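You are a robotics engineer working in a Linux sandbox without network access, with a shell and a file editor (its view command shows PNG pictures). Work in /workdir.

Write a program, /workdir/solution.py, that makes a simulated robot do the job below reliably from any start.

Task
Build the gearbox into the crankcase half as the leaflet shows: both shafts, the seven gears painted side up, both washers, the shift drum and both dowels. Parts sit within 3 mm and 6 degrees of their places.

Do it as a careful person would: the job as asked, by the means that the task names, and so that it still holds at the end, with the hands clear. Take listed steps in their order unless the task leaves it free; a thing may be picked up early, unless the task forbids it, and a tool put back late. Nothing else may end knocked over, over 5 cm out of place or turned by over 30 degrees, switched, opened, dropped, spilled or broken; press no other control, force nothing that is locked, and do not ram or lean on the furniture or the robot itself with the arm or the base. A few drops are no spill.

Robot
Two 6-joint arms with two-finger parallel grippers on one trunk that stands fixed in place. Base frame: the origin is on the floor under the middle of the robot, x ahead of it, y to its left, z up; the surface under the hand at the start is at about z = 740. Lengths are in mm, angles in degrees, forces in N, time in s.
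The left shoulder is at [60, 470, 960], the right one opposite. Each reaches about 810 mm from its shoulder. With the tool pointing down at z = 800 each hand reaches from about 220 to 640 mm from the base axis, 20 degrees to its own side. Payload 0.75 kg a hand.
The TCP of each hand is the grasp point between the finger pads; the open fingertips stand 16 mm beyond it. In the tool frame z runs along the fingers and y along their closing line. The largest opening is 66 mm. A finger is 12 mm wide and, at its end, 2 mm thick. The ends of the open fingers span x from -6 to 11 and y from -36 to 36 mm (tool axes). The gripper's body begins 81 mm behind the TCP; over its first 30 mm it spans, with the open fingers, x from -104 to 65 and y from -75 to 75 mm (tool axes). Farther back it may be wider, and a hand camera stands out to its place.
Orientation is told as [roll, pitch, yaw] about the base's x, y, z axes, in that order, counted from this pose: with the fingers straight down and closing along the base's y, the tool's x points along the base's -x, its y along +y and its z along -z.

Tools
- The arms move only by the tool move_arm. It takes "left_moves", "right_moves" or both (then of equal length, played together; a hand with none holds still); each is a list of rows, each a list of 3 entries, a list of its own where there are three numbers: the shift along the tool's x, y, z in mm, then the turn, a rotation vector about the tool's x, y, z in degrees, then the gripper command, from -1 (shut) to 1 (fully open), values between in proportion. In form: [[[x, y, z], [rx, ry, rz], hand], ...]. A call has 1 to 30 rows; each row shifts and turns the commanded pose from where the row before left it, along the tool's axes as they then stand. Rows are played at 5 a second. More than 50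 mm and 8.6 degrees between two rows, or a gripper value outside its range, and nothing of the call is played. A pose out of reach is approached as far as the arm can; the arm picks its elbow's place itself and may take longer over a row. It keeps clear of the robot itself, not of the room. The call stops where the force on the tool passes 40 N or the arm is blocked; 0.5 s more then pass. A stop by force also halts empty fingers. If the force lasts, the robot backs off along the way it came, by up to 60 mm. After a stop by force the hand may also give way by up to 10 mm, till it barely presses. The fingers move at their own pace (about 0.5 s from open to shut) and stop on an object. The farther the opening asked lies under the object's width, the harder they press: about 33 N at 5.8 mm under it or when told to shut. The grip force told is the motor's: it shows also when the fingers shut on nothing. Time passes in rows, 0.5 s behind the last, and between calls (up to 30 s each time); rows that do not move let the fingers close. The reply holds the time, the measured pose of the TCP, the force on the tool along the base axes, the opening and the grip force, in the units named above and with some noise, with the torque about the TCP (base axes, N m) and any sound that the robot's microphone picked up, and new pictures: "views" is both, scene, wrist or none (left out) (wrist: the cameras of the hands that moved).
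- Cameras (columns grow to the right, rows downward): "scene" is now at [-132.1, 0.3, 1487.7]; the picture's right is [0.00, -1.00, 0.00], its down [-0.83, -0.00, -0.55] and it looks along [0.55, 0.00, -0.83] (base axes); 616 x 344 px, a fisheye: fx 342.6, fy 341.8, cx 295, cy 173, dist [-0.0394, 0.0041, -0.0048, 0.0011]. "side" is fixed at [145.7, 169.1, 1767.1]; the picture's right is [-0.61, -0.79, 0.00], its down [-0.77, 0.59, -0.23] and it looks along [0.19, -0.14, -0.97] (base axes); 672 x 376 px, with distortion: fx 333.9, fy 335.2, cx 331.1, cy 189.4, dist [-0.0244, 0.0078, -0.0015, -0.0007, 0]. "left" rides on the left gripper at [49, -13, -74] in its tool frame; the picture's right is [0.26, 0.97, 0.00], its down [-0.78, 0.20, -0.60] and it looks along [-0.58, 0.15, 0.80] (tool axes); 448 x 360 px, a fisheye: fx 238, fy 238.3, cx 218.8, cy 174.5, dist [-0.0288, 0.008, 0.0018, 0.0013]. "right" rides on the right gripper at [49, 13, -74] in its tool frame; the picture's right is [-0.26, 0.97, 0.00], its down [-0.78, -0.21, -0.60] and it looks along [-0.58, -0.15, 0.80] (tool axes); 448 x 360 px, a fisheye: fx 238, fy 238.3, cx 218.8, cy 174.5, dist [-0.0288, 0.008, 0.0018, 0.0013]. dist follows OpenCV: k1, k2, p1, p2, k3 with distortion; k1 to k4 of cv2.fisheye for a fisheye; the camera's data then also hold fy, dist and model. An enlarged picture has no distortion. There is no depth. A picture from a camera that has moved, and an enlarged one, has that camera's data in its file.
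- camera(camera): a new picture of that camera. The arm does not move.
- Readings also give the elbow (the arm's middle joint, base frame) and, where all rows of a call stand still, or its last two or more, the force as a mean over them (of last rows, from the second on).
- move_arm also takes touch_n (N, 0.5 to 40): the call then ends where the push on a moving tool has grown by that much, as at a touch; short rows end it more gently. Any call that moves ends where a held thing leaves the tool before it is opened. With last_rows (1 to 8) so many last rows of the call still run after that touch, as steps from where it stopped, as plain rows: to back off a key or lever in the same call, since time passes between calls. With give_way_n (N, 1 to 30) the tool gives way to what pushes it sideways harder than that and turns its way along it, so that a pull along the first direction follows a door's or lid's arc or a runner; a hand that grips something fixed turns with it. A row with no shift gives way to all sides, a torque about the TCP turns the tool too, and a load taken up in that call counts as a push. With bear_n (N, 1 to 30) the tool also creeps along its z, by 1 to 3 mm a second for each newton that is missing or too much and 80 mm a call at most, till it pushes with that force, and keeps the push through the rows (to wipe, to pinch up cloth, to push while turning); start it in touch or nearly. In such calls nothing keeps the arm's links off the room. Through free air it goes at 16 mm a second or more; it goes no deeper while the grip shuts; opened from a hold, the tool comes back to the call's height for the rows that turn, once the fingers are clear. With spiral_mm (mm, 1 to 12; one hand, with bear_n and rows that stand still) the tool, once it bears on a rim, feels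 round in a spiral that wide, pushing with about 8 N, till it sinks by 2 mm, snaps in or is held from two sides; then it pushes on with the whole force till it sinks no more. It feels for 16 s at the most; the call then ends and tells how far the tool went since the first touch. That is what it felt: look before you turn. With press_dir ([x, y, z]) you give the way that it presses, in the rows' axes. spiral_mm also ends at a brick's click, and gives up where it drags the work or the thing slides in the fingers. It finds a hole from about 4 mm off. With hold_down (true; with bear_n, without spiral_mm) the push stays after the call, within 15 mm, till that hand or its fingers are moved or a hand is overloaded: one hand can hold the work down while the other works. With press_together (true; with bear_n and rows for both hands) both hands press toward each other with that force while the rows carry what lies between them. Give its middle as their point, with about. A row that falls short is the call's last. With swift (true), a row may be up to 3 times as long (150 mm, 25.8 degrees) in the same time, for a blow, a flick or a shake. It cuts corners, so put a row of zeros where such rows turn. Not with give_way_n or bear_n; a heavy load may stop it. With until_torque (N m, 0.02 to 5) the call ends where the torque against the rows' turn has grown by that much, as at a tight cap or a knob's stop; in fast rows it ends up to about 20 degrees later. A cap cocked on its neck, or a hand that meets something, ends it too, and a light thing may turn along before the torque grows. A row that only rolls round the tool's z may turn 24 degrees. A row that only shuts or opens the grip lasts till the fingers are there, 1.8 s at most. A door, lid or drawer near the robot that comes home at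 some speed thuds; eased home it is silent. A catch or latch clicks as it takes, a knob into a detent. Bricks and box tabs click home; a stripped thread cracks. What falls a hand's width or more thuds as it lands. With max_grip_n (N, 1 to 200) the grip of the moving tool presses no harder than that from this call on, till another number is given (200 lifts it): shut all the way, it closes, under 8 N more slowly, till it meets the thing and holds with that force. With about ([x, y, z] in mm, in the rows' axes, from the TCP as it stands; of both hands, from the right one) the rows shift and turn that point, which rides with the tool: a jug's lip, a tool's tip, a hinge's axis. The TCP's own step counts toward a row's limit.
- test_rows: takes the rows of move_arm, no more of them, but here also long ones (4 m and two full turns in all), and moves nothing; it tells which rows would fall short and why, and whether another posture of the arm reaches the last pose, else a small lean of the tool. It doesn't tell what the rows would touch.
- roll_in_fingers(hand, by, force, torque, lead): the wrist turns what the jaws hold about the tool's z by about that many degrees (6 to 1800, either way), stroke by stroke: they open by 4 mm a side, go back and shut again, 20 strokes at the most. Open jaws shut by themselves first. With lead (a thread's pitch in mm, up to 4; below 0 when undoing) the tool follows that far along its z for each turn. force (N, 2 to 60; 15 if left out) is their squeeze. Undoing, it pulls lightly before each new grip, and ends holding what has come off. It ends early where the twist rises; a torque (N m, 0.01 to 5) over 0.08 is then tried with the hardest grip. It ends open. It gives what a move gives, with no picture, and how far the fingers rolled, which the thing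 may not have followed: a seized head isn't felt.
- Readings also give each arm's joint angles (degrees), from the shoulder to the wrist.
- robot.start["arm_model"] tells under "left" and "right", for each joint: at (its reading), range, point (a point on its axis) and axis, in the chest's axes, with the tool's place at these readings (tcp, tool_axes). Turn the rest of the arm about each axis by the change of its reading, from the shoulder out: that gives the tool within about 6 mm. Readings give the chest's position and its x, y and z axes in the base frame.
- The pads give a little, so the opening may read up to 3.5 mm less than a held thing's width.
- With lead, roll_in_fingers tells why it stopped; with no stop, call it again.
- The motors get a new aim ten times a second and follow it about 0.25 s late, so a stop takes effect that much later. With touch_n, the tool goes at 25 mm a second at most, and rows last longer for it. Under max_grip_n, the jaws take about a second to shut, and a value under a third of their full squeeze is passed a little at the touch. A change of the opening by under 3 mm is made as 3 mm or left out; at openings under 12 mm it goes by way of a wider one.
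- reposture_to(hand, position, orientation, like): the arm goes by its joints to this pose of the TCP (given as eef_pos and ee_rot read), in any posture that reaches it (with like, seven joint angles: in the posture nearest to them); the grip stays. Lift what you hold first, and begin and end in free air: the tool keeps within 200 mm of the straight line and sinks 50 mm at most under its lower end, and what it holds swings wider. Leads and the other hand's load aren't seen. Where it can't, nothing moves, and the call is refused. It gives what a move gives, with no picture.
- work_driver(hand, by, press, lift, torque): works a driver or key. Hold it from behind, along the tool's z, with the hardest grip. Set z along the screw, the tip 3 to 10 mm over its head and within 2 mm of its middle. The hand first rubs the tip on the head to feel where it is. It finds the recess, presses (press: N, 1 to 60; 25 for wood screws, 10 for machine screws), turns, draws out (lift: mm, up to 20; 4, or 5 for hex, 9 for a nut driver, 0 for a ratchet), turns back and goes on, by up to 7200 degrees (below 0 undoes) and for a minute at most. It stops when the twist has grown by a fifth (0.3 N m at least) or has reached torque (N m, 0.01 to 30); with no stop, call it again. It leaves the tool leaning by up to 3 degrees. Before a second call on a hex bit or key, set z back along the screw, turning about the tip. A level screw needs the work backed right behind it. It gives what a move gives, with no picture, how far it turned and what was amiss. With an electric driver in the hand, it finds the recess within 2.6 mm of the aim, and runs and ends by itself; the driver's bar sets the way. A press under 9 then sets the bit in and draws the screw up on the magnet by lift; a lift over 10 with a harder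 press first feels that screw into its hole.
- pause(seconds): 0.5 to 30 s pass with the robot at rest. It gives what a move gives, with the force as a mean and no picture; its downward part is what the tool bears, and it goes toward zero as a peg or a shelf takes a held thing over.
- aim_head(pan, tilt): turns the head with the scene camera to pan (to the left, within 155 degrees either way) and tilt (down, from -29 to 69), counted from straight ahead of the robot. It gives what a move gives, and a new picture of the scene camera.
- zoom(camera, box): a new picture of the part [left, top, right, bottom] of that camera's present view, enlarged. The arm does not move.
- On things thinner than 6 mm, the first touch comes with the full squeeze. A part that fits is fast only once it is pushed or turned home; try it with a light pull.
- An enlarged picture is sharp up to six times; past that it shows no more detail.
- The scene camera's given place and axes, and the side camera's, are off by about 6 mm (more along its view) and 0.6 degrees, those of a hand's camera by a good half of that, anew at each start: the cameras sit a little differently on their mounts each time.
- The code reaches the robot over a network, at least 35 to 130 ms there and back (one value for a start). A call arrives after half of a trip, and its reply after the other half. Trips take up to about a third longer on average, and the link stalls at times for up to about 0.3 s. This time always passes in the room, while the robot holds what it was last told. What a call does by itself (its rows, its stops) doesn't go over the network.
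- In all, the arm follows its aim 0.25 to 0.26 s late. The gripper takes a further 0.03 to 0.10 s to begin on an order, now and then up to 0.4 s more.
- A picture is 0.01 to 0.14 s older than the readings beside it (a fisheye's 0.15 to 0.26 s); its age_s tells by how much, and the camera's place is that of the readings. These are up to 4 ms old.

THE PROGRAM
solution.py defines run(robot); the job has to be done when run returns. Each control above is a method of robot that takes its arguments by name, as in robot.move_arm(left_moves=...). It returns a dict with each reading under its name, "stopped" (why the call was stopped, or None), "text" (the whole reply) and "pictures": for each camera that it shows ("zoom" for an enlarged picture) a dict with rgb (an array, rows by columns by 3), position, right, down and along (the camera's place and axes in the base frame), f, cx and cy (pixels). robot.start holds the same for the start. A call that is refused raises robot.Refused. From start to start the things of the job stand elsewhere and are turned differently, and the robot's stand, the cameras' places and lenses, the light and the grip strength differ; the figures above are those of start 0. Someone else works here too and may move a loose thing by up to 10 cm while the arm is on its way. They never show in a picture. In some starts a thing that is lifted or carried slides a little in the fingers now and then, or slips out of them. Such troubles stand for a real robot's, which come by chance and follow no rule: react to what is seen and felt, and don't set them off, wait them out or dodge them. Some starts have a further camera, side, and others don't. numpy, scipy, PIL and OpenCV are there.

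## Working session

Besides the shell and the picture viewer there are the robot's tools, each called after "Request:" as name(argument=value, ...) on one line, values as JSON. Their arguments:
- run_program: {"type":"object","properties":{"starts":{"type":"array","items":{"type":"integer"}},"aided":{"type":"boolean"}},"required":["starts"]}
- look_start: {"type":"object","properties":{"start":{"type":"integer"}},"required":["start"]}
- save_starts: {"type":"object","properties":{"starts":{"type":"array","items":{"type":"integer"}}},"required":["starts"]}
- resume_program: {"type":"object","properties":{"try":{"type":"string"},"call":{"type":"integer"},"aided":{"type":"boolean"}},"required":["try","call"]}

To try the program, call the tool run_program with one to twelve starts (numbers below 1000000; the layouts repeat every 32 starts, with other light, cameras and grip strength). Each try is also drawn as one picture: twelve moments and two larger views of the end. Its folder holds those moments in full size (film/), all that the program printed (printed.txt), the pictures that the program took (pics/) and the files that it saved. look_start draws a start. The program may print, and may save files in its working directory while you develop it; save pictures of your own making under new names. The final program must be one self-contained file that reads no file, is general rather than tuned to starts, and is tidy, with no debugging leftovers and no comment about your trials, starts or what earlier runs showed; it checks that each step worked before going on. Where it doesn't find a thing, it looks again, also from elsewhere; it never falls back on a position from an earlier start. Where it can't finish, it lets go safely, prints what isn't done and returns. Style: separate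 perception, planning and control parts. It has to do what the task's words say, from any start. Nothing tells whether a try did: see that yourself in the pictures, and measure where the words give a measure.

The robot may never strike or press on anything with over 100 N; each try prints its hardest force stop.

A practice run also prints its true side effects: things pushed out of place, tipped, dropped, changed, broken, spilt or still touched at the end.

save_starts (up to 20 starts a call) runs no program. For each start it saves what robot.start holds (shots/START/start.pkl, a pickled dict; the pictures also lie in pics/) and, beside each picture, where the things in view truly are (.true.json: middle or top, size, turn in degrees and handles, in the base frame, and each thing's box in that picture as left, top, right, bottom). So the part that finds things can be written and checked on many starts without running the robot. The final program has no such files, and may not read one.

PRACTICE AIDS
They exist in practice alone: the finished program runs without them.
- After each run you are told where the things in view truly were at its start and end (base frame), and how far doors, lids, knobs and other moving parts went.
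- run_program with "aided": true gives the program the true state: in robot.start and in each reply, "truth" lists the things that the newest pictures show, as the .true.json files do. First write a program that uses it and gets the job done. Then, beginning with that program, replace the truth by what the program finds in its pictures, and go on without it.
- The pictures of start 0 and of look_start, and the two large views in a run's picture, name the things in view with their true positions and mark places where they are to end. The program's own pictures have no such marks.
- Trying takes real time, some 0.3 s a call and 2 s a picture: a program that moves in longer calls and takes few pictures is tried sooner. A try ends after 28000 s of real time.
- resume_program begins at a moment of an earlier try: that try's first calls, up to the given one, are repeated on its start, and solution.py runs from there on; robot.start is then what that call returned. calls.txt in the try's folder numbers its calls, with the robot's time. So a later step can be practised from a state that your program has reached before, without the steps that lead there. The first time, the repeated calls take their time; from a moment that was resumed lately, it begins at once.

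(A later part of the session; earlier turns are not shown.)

View /workdir/view/pics.png

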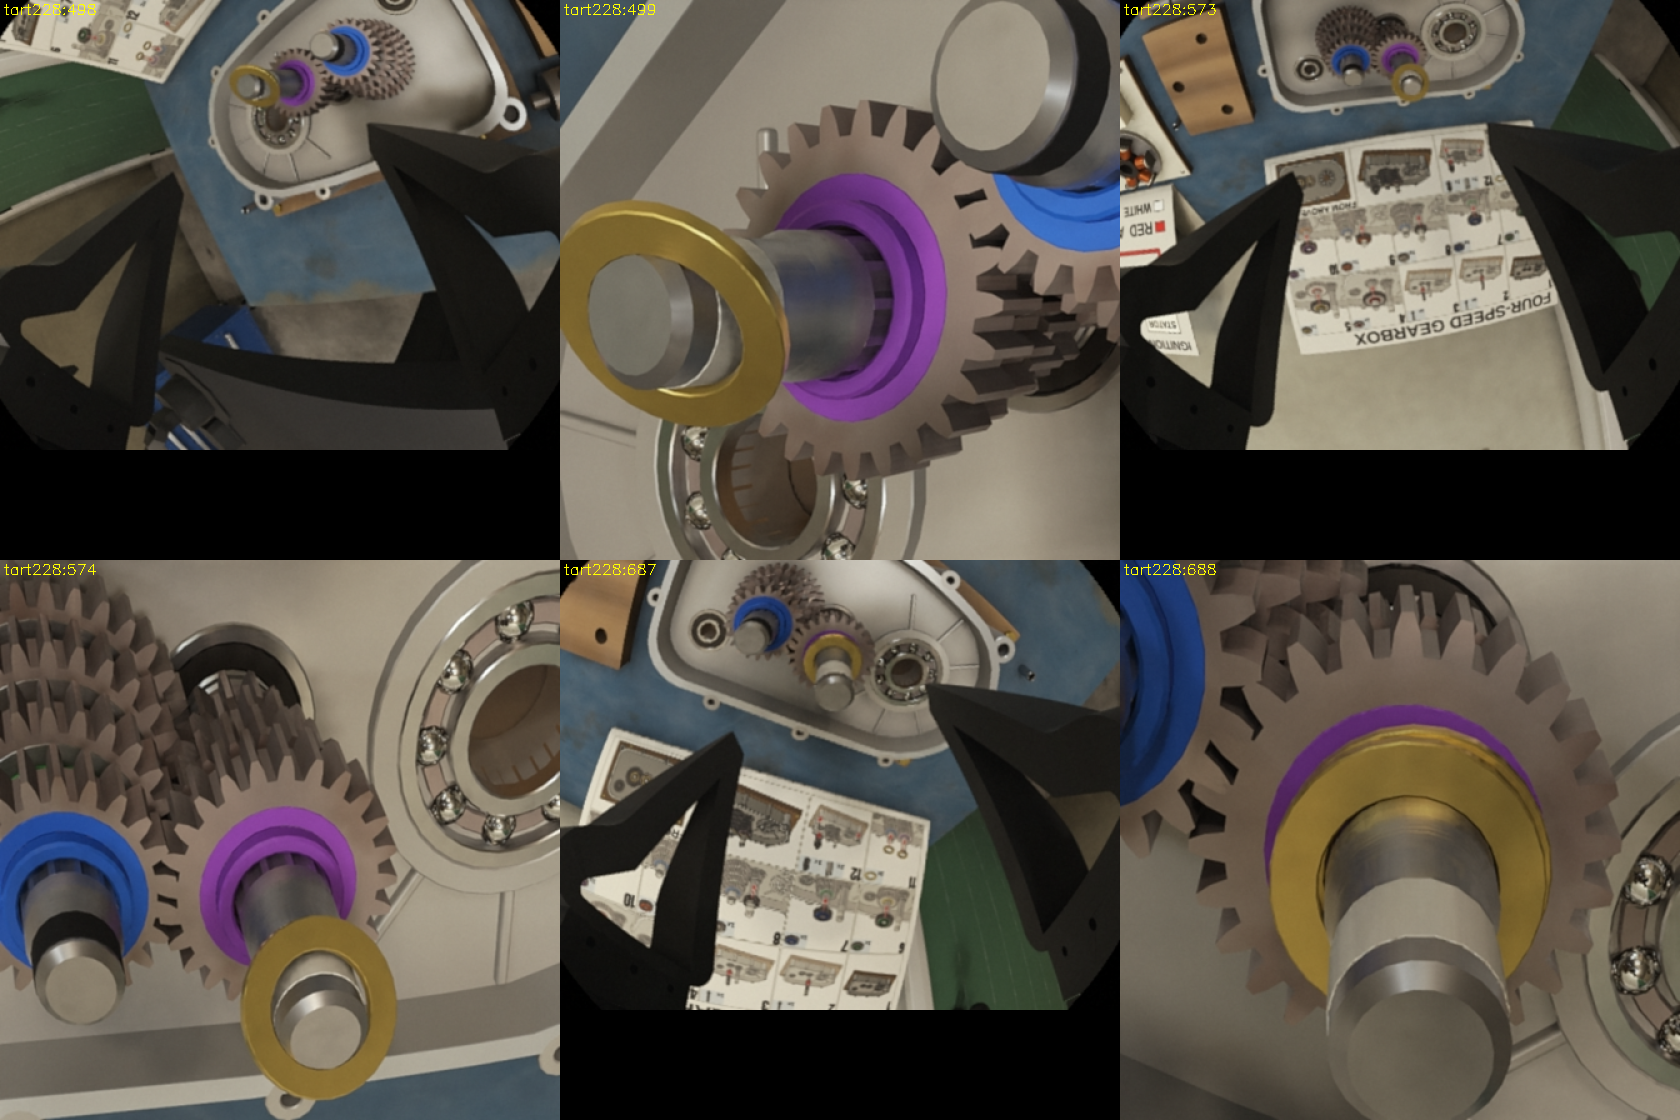

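```bash
cd /workdir && grep -n "washer\|TROUBLE\|STOPPED" runs/029_start219/trace.txt | cut -c1-200 | head -70; cat src/50_control.py
```

```text
30:  14 found main shaft's washer [-158.26 -133.59  740.04] [ 0. -0.  1.]
31:  14 found countershaft's washer [-148.98 -227.15  745.15] [-0.01  0.38  0.93]
413: 369 plan main shaft's washer left 0.3 1.0 lean 0 0 1 0.0 
416: 372 measure main shaft's washer 86 86 76 86 0.9 [-159.23 -133.43  740.59] [-0. -0.  1.] moved [-0.97  0.16  0.55]
430: 387 TROUBLE main shaft's washer a pose was out of reach
438: 393 inspected main shaft's washer [-159.3  -134.41  741.  ] 0.75 [-158.22 -133.62  741.01] [-0. -0.  1.]
439: 393 plan main shaft's washer left 0.3 1.0 lean 0 0 1 0.0 
442: 396 measure main shaft's washer 86 86 76 87 0.9 [-159.25 -133.1   740.59] [-0. -0.  1.] moved [-1.03  0.52  0.58]
455: 408 held main shaft's washer 74 85 shift [ 0.02 -0.09 -0.44] turn [-0.01 -0.    0.  ] w 26.0
472: 423 seated main shaft's washer 30 35 0.43 [0.85 0.27 0.63] [-0. -0.  1.]
473: 423 plan countershaft's washer left 1.8 1.0 lean 29 7 1 0.0 
476: 426 measure countershaft's washer 86 86 69 86 0.9 [-149.22 -227.36  745.46] [-0.03  0.39  0.92] moved [-0.24 -0.21  0.31]
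481: 432 TROUBLE countershaft's washer a pose was out of reach
489: 438 inspected countershaft's washer [-149.49 -226.19  746.09] 0.88 [-149.28 -226.28  748.61] [-0.33  0.47  0.82]
490: 438 plan countershaft's washer right 1.8 1.7 lean 15 20 1 0.0 
494: 444 measure countershaft's washer 83 86 80 87 0.9 [-149.12 -227.22  746.55] [-0.45  0.58  0.68] moved [-0.17 -0.47 -1.24]
496: 446 TROUBLE countershaft's washer it cannot be taken as planned
497: 446 plan countershaft's washer right 1.1 2.3 lean 13 29 1 0.0 
500: 449 measure countershaft's washer 83 87 83 86 0.9 [-149.02 -227.19  746.49] [-0.45  0.52  0.72] moved [ 0.1   0.02 -0.06]
513: 462 TROUBLE countershaft's washer the fingers did not close on it
521: 468 inspected countershaft's washer [-146.19 -221.41  753.71] 0.28 [-146.54 -224.47  752.97] [-0.47 -0.79  0.4 ]
533: 477 inspected countershaft's washer [-146.17 -219.92  750.67] 0.44 [-146.52 -222.57  753.4 ] [-0.53 -0.8   0.29]
545: 492 inspected countershaft's washer [ 160.06 -153.17  750.63] 0.2 [ 169.42 -143.12  753.11] [0.94 0.08 0.35]
553: 499 inspected countershaft's washer [164.99 -96.   753.36] 0.42 [164.05 -94.03 753.35] [ 0.95 -0.04  0.31]
595: 538 TROUBLE countershaft's washer there is no way to take it
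610: 550 inspected countershaft's washer [-145.93 -219.28  750.14] 0.48 [-142.51 -218.75  747.49] [0.24 0.42 0.88]
622: 565 inspected countershaft's washer [ 159.94 -153.63  750.63] 0.42 [ 161.73 -161.92  752.46] [ 0.88 -0.04  0.48]
626: 568 inspected countershaft's washer [-145.84 -222.62  753.26] 0.47 [-143.47 -219.32  748.46] [0.36 0.43 0.83]
666: 611 plan countershaft's washer right 0.3 1.4 lean 9 20 1 0.0 
669: 614 measure countershaft's washer 17 86 15 87 0.08 [-150.66 -223.85  746.92] [0.31 0.38 0.87] moved [-7.91 -4.68  0.3 ]
671: 616 TROUBLE countershaft's washer it is not where it was seen
679: 622 inspected countershaft's washer [-144.98 -221.88  753.65] 0.32 [-143.14 -220.54  750.29] [0.27 0.65 0.71]
687: 628 inspected countershaft's washer [-144.71 -223.18  756.19] 0.54 [-146.09 -221.75  753.72] [-0.65 -0.76  0.03]
701: 646 inspected countershaft's washer [ 160.14 -151.04  750.63] 0.12 [ 173.49 -143.74  752.61] [ 0.82 -0.33  0.46]
716: 662 inspected countershaft's washer [-211.58  -12.11  753.67] 0.0 [-211.58  -12.11  753.67] [-0.99 -0.    0.16]
720: 665 TROUBLE countershaft's washer there is no way to take it
728: 671 inspected countershaft's washer [-145.77 -223.06  753.67] 0.06 [-141.52 -225.5   753.52] [-0.66 -0.71  0.23]
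742: 683 inspected countershaft's washer [-146.27 -222.24  753.72] 0.11 [-145.57 -222.19  753.73] [0.69 0.71 0.1 ]
792: 733 TROUBLE countershaft's washer it is nowhere to be seen
# ======================================================================================
# Control
# ======================================================================================

ALL_JOINTS, SHOULDER_ALONE = np.ones(6), np.eye(6)[1]


class Trouble(Exception):
    """A step did not work out. It uses up this many of a part's tries."""
    tries = 1


class Halted(Trouble):
    """The robot ended a move before its last row."""


class Lost(Trouble):
    """The part is not where it should be."""


class Misheld(Trouble):
    """The part cannot be fitted as it sits in the fingers."""


class Vanished(Trouble):
    """A search of the whole bench did not turn the part up."""
    tries = 4


class Arm:
    """One arm. It brings the true tool where it is wanted, though the joints are soft and stick.

    A joint rests at its command less a lead: its sag, its friction against the way it moves,
    and a bias, which is measured in free air."""
    SAG = np.array([0, 0.122, 0.063, 0.367, 0.278, 0])
    FRICTION = np.array([0.14, 0.42, 0.24, 0.12, 0.15, 0.16])
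    FRICTION_BY_LOAD = np.array([0, 0.05, 0, 0, 0, 0])

    def __init__(self, robot, hand):
        self.robot, self.hand = robot, hand
        self.take(robot.start)
        self.command, self.bias, self.side = self.q, np.zeros(6), np.zeros(6)
        self.opening = OPEN
        self.held_width, self.payload = None, 0.0
        self.balance = np.ones(3)
        self.stated_mount = self.reading.inverse() @ stated_pose(robot.start["pictures"][hand])
        self.model = ArmModel(hand, Pose(), self.stated_mount)

    def take(self, reply):
        R = Rotation.from_euler("xyz", reply[self.hand + "_ee_rot"], degrees=True).as_matrix()
        self.reading = Pose(reply[self.hand + "_eef_pos"], R @ FINGERS_DOWN)
        self.q = inverse(self.hand, self.reading)
        self.angles = list(reply[self.hand + "_joint angles"])
        self.width = reply[self.hand + "_width"]
        self.force = np.array(reply[self.hand + "_wrist_force"])

    @property
    def tool(self):
        return self.model.tool(self.q)

    def lead(self, q, side):
        load, levers = gravity_loads(self.hand, q)
        burden = self.payload * levers * 1000 * RAD / JOINT_STIFFNESS
        return self.bias - self.SAG * load - burden + side * (self.FRICTION + self.FRICTION_BY_LOAD * np.abs(load))

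    def anchor(self):
        """Makes the present pose the commanded one, for where the robot has chosen its own."""
        self.take(self.robot.pause(seconds=0.5))
        turn_angles = Rotation.from_matrix(self.reading.R @ FINGERS_DOWN).as_euler("xyz", degrees=True)
        self.command, self.side, self.bias = self.q, np.zeros(6), np.zeros(6)
        try:
            self.take(self.robot.reposture_to(hand=self.hand, position=self.reading.p.tolist(),
                                              orientation=turn_angles.tolist(), like=self.angles))
        except self.robot.Refused:
            pass

    def play_rows(self, steps, **options):
        grip = float(np.clip(2 * self.opening / OPEN - 1, -1, 1))
        rows = [[step.p.tolist(), turn_vector(step.R).tolist(), grip] for step in steps]
        try:
            reply = self.robot.move_arm(**{self.hand + "_moves": rows}, **options)
        except self.robot.Refused as refusal:
            self.anchor()
            raise Halted(f"a move was refused ({refusal})") from refusal
        self.take(reply)
        return reply

    def check_hold(self):
        if self.held_width is None:
            return
        if self.width < 0.6:
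            self.held_width, self.payload = None, 0.0
            raise Lost("it left the fingers")
        if self.width < self.held_width - 5:
            self.held_width = self.width
            raise Misheld("it has shifted in the fingers")

    def send(self, commands, **options):
        """Commands these postures, one row each."""
        for first in range(0, len(commands), 30):
            batch = commands[first:first + 30]
            poses = [forward(self.hand, q)[0] for q in [self.command] + batch]
            reply = self.play_rows([a.inverse() @ b for a, b in zip(poses, poses[1:])], **options)
            self.command = batch[-1]
            if reply["stopped"] or "out of reach" in reply["text"]:
                self.anchor()
                self.check_hold()
                raise Halted(reply["stopped"] or "a pose was out of reach")
            self.check_hold()

    def rows_between(self, start, end, pace):
        """Postures from one to another that lie near enough together to be rows."""
        count = 1
        while True:
            postures = np.linspace(start, end, count + 1)
            poses = [forward(self.hand, q)[0] for q in postures]
            steps = np.array([a.change_to(b) for a, b in zip(poses, poses[1:])])
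            excess = max(norm(steps[:, :3], axis=1).max() / pace, norm(steps[:, 3:], axis=1).max() / 8)
            if excess <= 1:
                return list(postures[1:])
            count = max(count + 1, int(count * excess))

    def follow(self, postures, pace=40.0, still=0, push=None):
        """Goes through these postures. Without a push on the commands it is taken to be in free air."""
        commands, before = [self.command], self.q
        extra = np.zeros(6) if push is None else push
        if np.abs(postures[-1] - self.q).max() > 15:
            self.bias *= 0.3
        for q in postures:
            side = np.clip((q - before) / 0.04, -1, 1)
            if abs(side[1] - self.side[1]) > 0.7 and abs(side[1]) == 1:
                commands += self.rows_between(commands[-1], before + self.lead(before, side) + extra, 40)
            commands += self.rows_between(commands[-1], q + self.lead(q, side) + extra, pace)
            before, self.side = q, side
        self.send(commands[1:] + commands[-1:] * still)
        if push is None:
            self.bias += 0.55 * np.abs(self.side) * np.clip(before - self.q, -1, 1)

    def correction(self, aim, point, height_matters, leeway, trifle=0.0):
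        """The joints' change that brings a point of the tool to where the aim has it.

        A turn within the leeway is left. The shoulder sticks most, so it is not raised by a
        trifle; the other joints make up for it."""
        tool = self.tool
        miss = np.concatenate([aim.apply(point) - tool.apply(point), turn_vector(aim.R @ tool.R.T)])
        miss[3:] *= np.clip(1 - leeway / (norm(miss[3:]) + 1e-6), 0, 1)
        weights = np.array([10, 10, height_matters, 2.5, 2.5, 1.0])
        J = self.model.jacobian(self.q, tool.apply(point)) * weights[:, None]
        damping = np.full(6, 0.3)
        move = np.linalg.solve(J.T @ J + np.diag(damping), J.T @ (miss * weights))
        if -trifle < move[1] < trifle / 3:
            damping[1] = 1e6
            move = np.linalg.solve(J.T @ J + np.diag(damping), J.T @ (miss * weights))
        return move

    def miss(self, aim, point):
        return aim.apply(point) - self.tool.apply(point)

    def settle(self, aim, point, sideways, height, rounds=5, slant=UP):
        """Brings a point of the tool to where the aim has it, or near there on a slanting line, in free air."""
        for _ in range(rounds):
            left = self.miss(aim, point)[2]
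            goal = aim.shifted(-slant * left) if abs(left) < height else aim
            if norm(self.miss(goal, point)) < sideways and angle_between(aim.axis, self.tool.axis) < 1.0:
                break
            self.follow([self.q + self.correction(goal, point, 1.5 / height, 0.4, 0.4)], pace=25)

    def slide(self, aim, point, step, force, near=0.7, play=0.0, joints=ALL_JOINTS):
        """Takes a point of the tool up or down till it is near the aim, a step at a time.

        A sideways miss within the play is left, so that a hole or a shaft can guide the part.
        It gives up where it is stuck and pushes with this force. Returns the height that is left."""
        way, push, stuck = np.sign(self.miss(aim, point)[2]), 0.0, 0
        for _ in range(60):
            miss = self.miss(aim, point)
            left, pressure = way * miss[2], -way * (self.force[2] + self.payload)
            if left < near or (stuck > 1 and pressure > force) or pressure > force + 8 or stuck > 7:
                break
            rise = self.model.jacobian(self.q, self.tool.apply(point))[2] * joints
            yielding = (rise**2 / JOINT_STIFFNESS).sum()
            stride = min(left, step, yielding * (4 if pressure > force - 2 else 16))
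            excused = miss * [1, 1, 0] * min(1, play / (norm(miss[:2]) + 1e-6))
            move = self.correction(aim.raised(-way * (left - stride)).shifted(-excused), point, 6, 1.2)
            if not joints.all():
                move = way * stride * rise / (rise @ rise)
            self.follow([self.q + move], 8, push=way * push * rise / JOINT_STIFFNESS)
            lag = stride - (left - way * self.miss(aim, point)[2])
            stuck = stuck + 1 if lag > 0.6 * stride else 0
            push = max(-1.0, push + 0.6 * lag / yielding + 0.8 * (stuck > 1))
        return way * self.miss(aim, point)[2]

    def enter(self, mouth, point, tolerance):
        """Takes a point of the tool down through where the pose `mouth` has it. Tells whether it got through.

        Joints that move together stick and start unevenly. So the shoulder alone makes the last
        stretch, in one stride, on an arc that is laid through the mouth beforehand."""
        arc = self.model.jacobian(self.q, mouth.apply(point))[:3, 1]
        slant = arc / arc[2]
        self.slide(mouth.shifted(slant * 4), point, 3, 8, 1.5)
        self.settle(mouth.shifted(slant * 4), point, tolerance, 2.5, 8, slant)
        trace("over mouth", self.miss(mouth, point) - (slant - UP) * self.miss(mouth, point)[2])
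        return self.slide(mouth.raised(-5), point, 10, 9, 2.2, joints=SHOULDER_ALONE) < 2.5

    def feel_in(self, width, force):
        """Lets the robot bear down and feel round for a hole."""
        self.play_rows([Pose()], bear_n=force, spiral_mm=width, press_dir=(-UP @ self.tool.R).tolist())
        trace("felt", self.tool.p)
        self.anchor()
        trace("anchored", self.tool.p)
        self.check_hold()

    def ease(self):
        """Takes the push off."""
        self.follow([self.q], push=np.zeros(6))

    def go_straight(self, goal, pace=25.0):
        postures = straight(self.model, self.tool, goal, 12)
        if postures is None:
            raise Trouble("the way is out of reach")
        self.follow(postures, pace)

    def rise(self, height):
        self.go_straight(lifted(self.model, self.tool, self.tool.p[2] + height) or self.tool)

    def grip(self, opening, force=200):
        self.opening, self.held_width, self.payload = opening, None, 0.0
        self.send([self.command] * 2, max_grip_n=force)

    def picture(self, box=None):
        """A view from the hand's camera, placed by the arm's model."""
        if box is None:
            picture = self.robot.camera(camera=self.hand)["pictures"][self.hand]
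        else:
            picture = self.robot.zoom(camera=self.hand, box=box)["pictures"]["zoom"]
        self.reading = stated_pose(picture) @ self.stated_mount.inverse()
        self.q = inverse(self.hand, self.reading)
        return View(picture, self.model.camera(self.q), self.balance)
```

```bash
cd /workdir && cat src/40_planning.py
```

```text
# ======================================================================================
# Planning
# ======================================================================================

HOVER = 40.0
TRAVEL_Z = 845.0  # above any loose part
CARRY_Z = 815.0  # above the small ones and the crankcase
STEEPEST = 2.0
PARKED = np.array([-15.0, -28.0, 120.0, 0.0, 88.0, 0.0])
TILTS = (0, 7, -7, 14, -14, 20, -20, 26, -26, 32, -32, 38, -36, 44, -42, 50, -48, 56, -56)
LYING_TILTS = (70, -70, 90, -90, 108, -108, 120, -120, 130, -130)
SPINS = Pose(np.zeros((72, 3)), np.array([about_z(angle) for angle in range(0, 360, 5)]))
CROWDING = {0: 7.0, 1.5: 3.0, 3: 1.0, 6: 0.25, 10: 0.08, 18: 0.0}  # cost of each clearance
AWKWARD = 1.5  # ways to take a part that cost this much more are tried only where the usual ones are poor


@dataclass
class Grasp:
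    """A way to hold a part: its pose in the tool's frame, and how bad that is.

    The part is taken up with the closing line tipped by `roll`; it rights itself in the grip."""
    shape: Shape
    grip: Grip
    held: Pose
    cost: float = 0.0
    roll: float = 0.0


@dataclass
class Stance:
    """A pose of the tool at a part, the opening to come or go with, and how bad they are."""
    model: ArmModel
    grasp: Grasp
    tool: Pose
    opening: float
    cost: float


@dataclass
class Carry:
    """A plan to take a part up and to leave it in a seat. onward is the cost of what is left to do then."""
    take: Stance
    leave: Stance
    seat: Seat
    onward: float = 0.0

    @property
    def cost(self):
        return self.take.grasp.cost + self.take.cost + self.leave.cost + self.onward


def cost_of(option):
    return option.cost if option else np.inf


def tip_depth(tilt):
    """How far the lowest corner of a fingertip lies under the pinch."""
    return (FINGERTIP - PINCH[2]) * math.cos(tilt * RAD) + 5.8 * abs(math.sin(tilt * RAD))


def grasps(shape, tilts):
    """The ways to hold a part with the tool at one of these tilts to its axis."""
    for tilt, grip in product(tilts, shape.grips):
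        R = tool_turn(0, tilt).T
        if grip.ledge is None:
            held = Pose(PINCH - R[:, 2] * max(grip.height, tip_depth(tilt) + 1.2), R)
            cost = grip.cost
        else:
            aside = [0, grip.offset, 0] if grip.offset else [np.clip(tilt / 5, -3, 3), 0, 0]
            held = Pose(PINCH - R[:, 2] * (grip.ledge + tip_depth(tilt)) + aside, R)
            cost = grip.cost + (tilt / 20) ** 2
        if not shape.contains(held.local(HOUSING_POINTS), 6).any():
            yield Grasp(shape, grip, held, cost)
            for offset in (-3, 3) * (shape is DOWEL):
                yield Grasp(shape, grip, held.shifted([offset, 0, 0]), cost + AWKWARD)
            for roll in (-20, -10, 10, 20):
                if grip.ledge is None and not shape.length > 50 and grip.width * abs(roll) * RAD < 7.5 - grip.cost:
                    yield Grasp(shape, grip, held, cost + AWKWARD + (roll / 14) ** 2, roll)


def usual_grasps(shape, pose):
    """The ways to hold a part that has this pose. A dowel that lies in a tight place can be taken by its ends."""
    lying = resting_tilt(shape, pose) == 90
    by_ends = [Grasp(shape, Grip(10, 20), Pose(PINCH + [0, 10, rise], turn([90, 0, 0])), 3 + rise) for rise in (1, 3)]
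    return [*grasps(shape, TILTS + LYING_TILTS * lying), *by_ends * (lying and shape is DOWEL)]


def gripper_clearance(relief, tool, opening, width):
    points = gripper_points(opening, width)
    return relief.clearance(tool.apply(points), np.clip((FINGERTIP - 6 - points[:, 2]) / 40, 0, 1))


def strain(q):
    """A cost that grows towards the joints' limits."""
    cramped = np.maximum(0, 1 - np.minimum(q - JOINT_LOW, JOINT_HIGH - q) / 16)
    stretched = np.maximum(0, 52 - q[..., 2]) / 22
    return (cramped**2).sum(-1) * 1.2 + stretched**2 + (q[..., 3] / 90) ** 2 + (q[..., 5] / 300) ** 2


def tools_round(pose, held):
    """The tool's poses all round the axis of a part that has this pose and is held like this."""
    level = np.cross(UP, pose.axis)
    level = pose.R.T @ (level if norm(level) > 0.05 else [0, 1, 0])
    closing = held.R[1]
    spin = (math.atan2(level[1], level[0]) - math.atan2(closing[1], closing[0])) / RAD
    return pose @ Pose(R=about_z(spin)) @ SPINS @ held.inverse()


def best_stance(model, relief, grasp, tools, rise, gaps, near):
    """The best of these poses of the tool for an arm. It must also reach `rise` higher.

    gaps are the openings to try, on each side. near is a pose that it should not turn far from."""
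    lean, roll = np.arccos(np.clip(-tools.axis[:, 2], -1, 1)) / RAD, np.abs(tools.R[:, 2, 1])
    tools, lean, roll = (values[(lean < 63) & (roll < 0.6)] for values in (tools, lean, roll))
    if len(lean) == 0:
        return None
    postures = np.array([model.joints(tools.raised(height)) for height in (0, rise)])
    costs = strain(postures).mean(0) + (lean / 34) ** 2 + 4 * roll
    if near:
        costs += np.minimum(1, Rotation.from_matrix(tools.R @ near.R.T).magnitude() / RAD / 30)
    usable = np.flatnonzero(within_limits(postures, 1.5).all(0))
    best = None
    for k, (rank, gap) in product(usable[np.argsort(costs[usable])], enumerate(gaps)):
        cost, opening = costs[k] + 0.4 * rank, min(OPEN, grasp.grip.width + 2 * gap)
        if cost < cost_of(best):
            cost += CROWDING.get(gripper_clearance(relief, tools[k], opening, grasp.grip.width), np.inf)
            if cost < cost_of(best):
                best = Stance(model, grasp, tools[k], opening, cost)
    return best


def height_over_pinch(pose, grasp):
    """How far a part that has this pose and is held like this stands above the pinch."""
    return max(0, pose.apply(grasp.shape.hull)[:, 2].max() - pose.apply(grasp.held.local(PINCH))[2])


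def pick_stance(model, relief, pose, grasp, near=None):
    """The best stance for taking a part up. The fingertips stay above what the part rests on.

    Where the part is seen a little under its ground, it is the ground that lies lower than it was thought to."""
    hull = pose.apply(grasp.shape.hull)
    sunk = (relief.height(hull, -2) - hull[:, 2]).max()
    sunk = sunk if 0 < sunk < 3 else 0
    tools = tools_round(pose, grasp.held) @ Pose(PINCH, turn([grasp.roll, 0, 0])) @ Pose(-PINCH)
    if grasp.grip.ledge is None:
        tips = grid([-3.3, 8.3], np.array([-1, 1]) * (grasp.grip.width / 2 + 6), [FINGERTIP])
        lowest = tools.p[:, 2] + (tools.R[:, 2] @ tips.T).min(1)
        tools = tools.raised(np.clip(hull[:, 2].min() + 1 - lowest, 0, 4.5))
    gaps = [gap + abs(grasp.roll) / 10 for gap in grasp.grip.gaps]
    stance = best_stance(model, relief, grasp, tools.raised(sunk), height_over_pinch(pose, grasp) + HOVER, gaps, near)
    if stance is None:
        return None
    if grasp.shape is WASHER and pose.axis[2] > 0.99 and relief.height(pose.p, -10) > pose.p[2] - 2:
        stance.cost += (angle_between(stance.tool.axis, -UP) / 5) ** 2
    return replace(stance, tool=stance.tool.raised(-sunk))


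def seat_stance(model, relief, seat, grasp, near=None):
    """The best stance for leaving a part in a seat.

    It may be let go of a little above its place, or on its way down a shaft. A washer may go on at a slant."""
    if seat.carrier:
        drops = {drop: drop / 20 for drop in (0, 4, 10, 20, 35, 50) if drop <= seat.depth - 10}
    else:
        drops = {0: 0, 2: 1, 4: 3} if seat.depth else {0: 0, 2: 1, 4: 3, 10: 15}
    slants = (0, 7, -7, 14, -14) if grasp.shape is WASHER else (0,)
    gaps = (3,) if seat.depth or grasp.shape is WASHER else (6, 3)
    best = None
    for extra, drop, slant in sorted((drops[d] + (s / 12) ** 2, d, s) for d, s in product(drops, slants)):
        if extra < cost_of(best):
            tools = tools_round(seat.pose.raised(drop), Pose(grasp.held.p, about_y(slant) @ grasp.held.R))
            stance = best_stance(model, relief, grasp, tools, seat.depth - drop + 25, gaps, near)
            if cost_of(stance) + extra < cost_of(best):
                best = replace(stance, cost=stance.cost + extra)
    return best


def ranked(stances):
    return sorted(filter(None, stances), key=lambda stance: stance.cost + stance.grasp.cost)


def cheapest(stances, complete, limit):
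    """The cheapest carry, under a limit, that complete(stance) makes of one of these ranked stances."""
    best = None
    for stance in stances:
        if stance.cost + stance.grasp.cost < min(limit, cost_of(best)):
            carry = complete(stance)
            if carry.take and carry.leave and carry.cost < min(limit, cost_of(best)):
                best = carry
    return best


def like_poses(shape, pose):
    """The poses that come to the same: either end of a lying dowel may be its top."""
    return [pose] + [shape.end_for_end(pose)] * bool(shape is DOWEL and abs(pose.axis[2]) < 0.7)


def resting_tilt(shape, pose):
    """The tilt at which a part that has this pose is best put down."""
    return 90 if shape.slender and abs(pose.axis[2]) < 0.7 else 0


def spare_seats(relief, shape, tilt):
    """Free places where a part can be put down at this tilt, the nearest to the case first."""
    if shape.length > 50 and tilt == 0:
        return free_holes(relief, shape)
    places, free = grid(np.arange(-185, 200, 11), np.arange(-280, 270, 15), [MAT_Z]), []
    for R in leanings([tilt]):
        hull = (shape.hull[::5] - shape.middle) @ R.T
        under = places[:, None] + hull
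        inside = (under[..., 0].min(1) > MAT[0] + 30) & (under[..., 1].max(1) < MAT[3] - 30)
        for place in places[inside & (relief.height(under, 18) <= MAT_Z).all(1)]:
            free.append(Pose(place - R @ shape.middle - UP * hull[:, 2].min(), R))
    nearness = [-norm(pose.apply(shape.middle) - CASE_MIDDLE) for pose in free]
    ends = np.array([[*pose.apply(shape.middle), *pose.axis * 80] for pose in free])
    return [Seat(free[k], free[k].p[2]) for k in distinct_best(nearness, ends, 55 if tilt == 90 else 28, 150)]


def plan_aside(takes, relief, seats, onward, limit=np.inf):
    """The cheapest carry from one of these ranked stances to one of these seats.

    onward(pose, limit) tells the cost of what is left to do with the part in that pose."""
    best = None
    for seat in seats if takes else []:
        limit, least = min(limit, cost_of(best) - 0.5), takes[0].cost + takes[0].grasp.cost
        rest = onward(seat.pose, limit - least)
        if least + rest < limit:
            best = cheapest(takes, lambda s: Carry(s, seat_stance(s.model, relief, seat, s.grasp), seat, rest),
                            limit) or best
    return best


def plan_carry(models, relief, shape, pose, seat):
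    """The next carry on a part's way to its seat: straight there, or to where another grasp can take over."""
    def straight_there(start, limit):
        return cheapest(leaves, lambda s: Carry(pick_stance(s.model, relief, start, s.grasp), s, seat), limit)

    def by_relay(start, limit):
        return 1.5 + cost_of(straight_there(start, min(limit - 1.5, fair_cost() + (12 if awkward else 4))))

    def fair_cost():
        return leaves[0].cost + 4 * bool(resting_tilt(shape, pose))

    if not shape.slender and pose.axis[2] < 0.35:
        return plan_righting(models, relief, shape, pose)
    options, leaves, takes, best = list(product(models, usual_grasps(shape, pose))), [], [], None
    for awkward in (False, True):
        batch = [(model, grasp) for model, grasp in options if (grasp.cost >= AWKWARD) == awkward]
        leaves = ranked(leaves + [seat_stance(model, relief, seat, grasp) for model, grasp in batch
                                  if grasp.grip.fits_in])
        if not leaves:
            continue
        best = straight_there(pose, cost_of(best)) or best
        if cost_of(best) > fair_cost() + 2.5:
            takes = ranked(takes + [pick_stance(model, relief, pose, grasp) for model, grasp in batch])
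            for tilt in {0, resting_tilt(shape, pose)}:
                able = [take for take in takes if abs(angle_between(take.grasp.held.axis, -UP) - tilt) < 60]
                best = plan_aside(able[:30], relief, spare_seats(relief, shape, tilt), by_relay, cost_of(best)) or best
        if cost_of(best) < fair_cost() + 4:
            break
    return best


def plan_righting(models, relief, shape, pose):
    """The next carry for a gear that is not painted side up: it is stood on its edge, and then laid down."""
    def takes(start, goal, most_lean):
        tilt = angle_between(start.axis, UP)
        tilts = [t for t in range(-174, 181, 6) if max(abs(abs(t) - tilt), abs(abs(t) - goal)) < most_lean]
        usual = [grasp for grasp in grasps(shape, tilts) if grasp.cost == 0]
        return ranked(pick_stance(model, relief, start, grasp) for model, grasp in product(models, usual))

    def onward(start, limit):
        tilt = round(angle_between(start.axis, UP))
        return tilt / 8 + (tilt / 8 < limit and min(map(cost_of, takes(start, max(0, tilt - 90), 50)), default=np.inf))

    best = None
    for goal in (0, 90, 180):
        seats = spare_seats(relief, shape, goal)
        best = plan_aside(takes(pose, goal, 57), relief, seats, onward, cost_of(best)) or best
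    return best


def plan_clearing(models, relief, part, clear_of, limit):
    """A carry that takes this part well away from a place; None if there is none under the limit."""
    options = product(models, usual_grasps(part.shape, part.pose))
    takes = ranked(pick_stance(model, relief, part.pose, grasp) for model, grasp in options)
    seats = spare_seats(relief, part.shape, resting_tilt(part.shape, part.pose))
    away = [seat for seat in seats if norm((seat.pose.apply(part.shape.middle) - clear_of)[:2]) > 80]
    return plan_aside(takes[:30], relief, away, lambda *_: 0, limit)


def straight(model, start, end, step=20.0):
    """Postures along a straight line of the tool, without the first; None if one is out of reach."""
    change = start.change_to(end)
    count = int(max(norm(change[:3]) / step, norm(change[3:]) / 5)) + 1
    postures = [model.joints(start.towards(end, (k + 1) / count)) for k in range(count)]
    return postures if within_limits(np.array(postures)).all() else None


def lifted(model, tool, level):
    """The tool's pose at a height of at least `level`, drawn in as far as reach demands."""
    inward = unit((model.foot.p - tool.p) * [1, 1, 0])
    for retreat in range(0, 130, 10):
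        pose = tool.raised(max(0, level - tool.p[2])).shifted(inward * retreat)
        if within_limits(model.joints(pose)):
            return pose
    return None


def drawn_in(model, relief, q, points, weight):
    """Postures from q on in which elbow and wrist alone bring a load so near that the shoulder can raise it."""
    def torque(posture):
        own, levers = gravity_loads(model.hand, posture)
        return abs(own[1] + weight * levers[1])

    def free(posture):
        placed = model.tool(posture).apply(points)
        return within_limits(posture) and (placed[:, 2] > relief.height(placed, 10) + 5).all()

    if torque(q) < SHOULDER_TORQUE:
        return [q]
    postures = [q, q + np.array([0, 0, -1, 0, 1, 0]) * np.clip(q[2] - JOINT_LOW[2] - 3, 0, 20)]
    while torque(postures[-1]) > SHOULDER_TORQUE - 0.6 and free(postures[-1] + [0, 0, 0, 0, 4, 0]):
        postures.append(postures[-1] + [0, 0, 0, 0, 4, 0])
    return postures


def route(model, relief, q_start, q_end, points, weight):
    """Postures that take the tool up, across and down, clear of everything; None if there are none.

    points are those of the gripper and of what it holds, in the tool's frame. A hand that bears
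    a weight stays as low as it can, so that nothing falls far."""
    def least_height(pose):
        placed = pose.apply(points)
        floor = np.maximum(relief.height(placed, 18) + 18, CARRY_Z if weight else TRAVEL_Z)
        return pose.p[2] + (floor - placed[:, 2]).max()

    far = norm((model.tool(q_end).p - model.tool(q_start).p)[:2]) > 60
    *first, q_start = drawn_in(model, relief, q_start, points, weight) if far else [q_start]
    count = int(np.abs((q_end - q_start) * [1, 1, 1, 0.4, 0.4, 0.25]).max() / 1.5) + 2
    way = [model.tool(q) for q in np.linspace(q_start, q_end, count)]
    start, end = way[0], way[-1]
    places = np.array([pose.p[:2] for pose in way])
    ramps = norm(places[:, None] - places, axis=2) * STEEPEST
    heights = np.array([pose.p[2] for pose in way])
    if weight:
        heights[1:-1] = 0
    across = way
    for _ in range(5):
        heights = (np.maximum(heights, [least_height(pose) for pose in across]) - ramps).max(1)
        across = [lifted(model, pose.raised(min(0, z - pose.p[2])), z) for pose, z in zip(way, heights)]
        if None in across:
            return None
        if all(pose.p[2] > least_height(pose) - 1 for pose in across):
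            up, down = straight(model, start, across[0], 30), straight(model, end, across[-1], 30)
            if up is None or down is None:
                return None
            postures = [*first, q_start, *up, *(model.joints(pose) for pose in across), *down[::-1], q_end]
            return thinned(postures)[1:]
    return None


def thinned(postures):
    """These postures without those that lie on the way between the others anyhow."""
    offsets = (np.array(postures) - postures[0]) * [1, 1, 1, 0.4, 0.4, 0.15]
    shares = np.clip(offsets @ offsets[-1] / (offsets[-1] @ offsets[-1] + 1e-9), 0, 1)
    strays = norm(offsets - shares[:, None] * offsets[-1], axis=1)
    worst = int(strays.argmax())
    if strays[worst] < 0.25:
        return [postures[0], postures[-1]]
    return thinned(postures[:worst + 1])[:-1] + thinned(postures[worst:])


def viewpoints(model, relief, target, distance, seed):
    """Postures from which the hand's camera sees the target from about this far."""
    rng, points = np.random.default_rng(seed), gripper_points(OPEN)[::7]
    for _ in range(500):
        gaze = unit(circle(360)[rng.integers(360)] * rng.uniform(0, 1) - UP)
        R = swing(-UP, gaze) @ about_z(rng.uniform(0, 360)) @ FINGERS_DOWN @ about_y(rng.uniform(5, 20))
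        tool = Pose(target - gaze * distance * rng.uniform(0.8, 1.2) - R @ model.mount.p, R)
        q = model.joints(tool)
        if within_limits(q, 8) and abs(q[3]) < 70:
            placed = tool.apply(points)
            if (placed[:, 2] > np.maximum(relief.height(placed, 18) + 35, CARRY_Z)).all():
                yield q


def survey_posture(model, relief, q_now):
    """The posture near at hand from which a picture of the crankcase tells most about the arm."""
    def gain(q):
        H = model.sensitivity(q) / model.SCATTER[:, None]
        return np.linalg.slogdet(np.eye(6) + H @ model.covariance @ H.T)[1] - np.abs(q - q_now).max() / 200

    postures = viewpoints(model, relief, CASE_MIDDLE, 260, len(model.sightings))
    return max((q for q in postures if model.tool(q).p[2] > 925), key=gain)


def lookout(model, relief, points, distance, slant, seed):
    """The cost of the best posture for a look down on these points at about this slant, and that posture."""
    def cost(q):
        eye = model.camera(q).p
        return ((angle_between(eye - target, UP) - slant) / 15) ** 2 + strain(q) + 6 * relief.hides(points, eye).mean()

    target = points.mean(0)
    options = [(cost(q), q) for q in viewpoints(model, relief, target, distance, seed)]
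    return min(options, key=lambda option: option[0], default=(np.inf, None))
```

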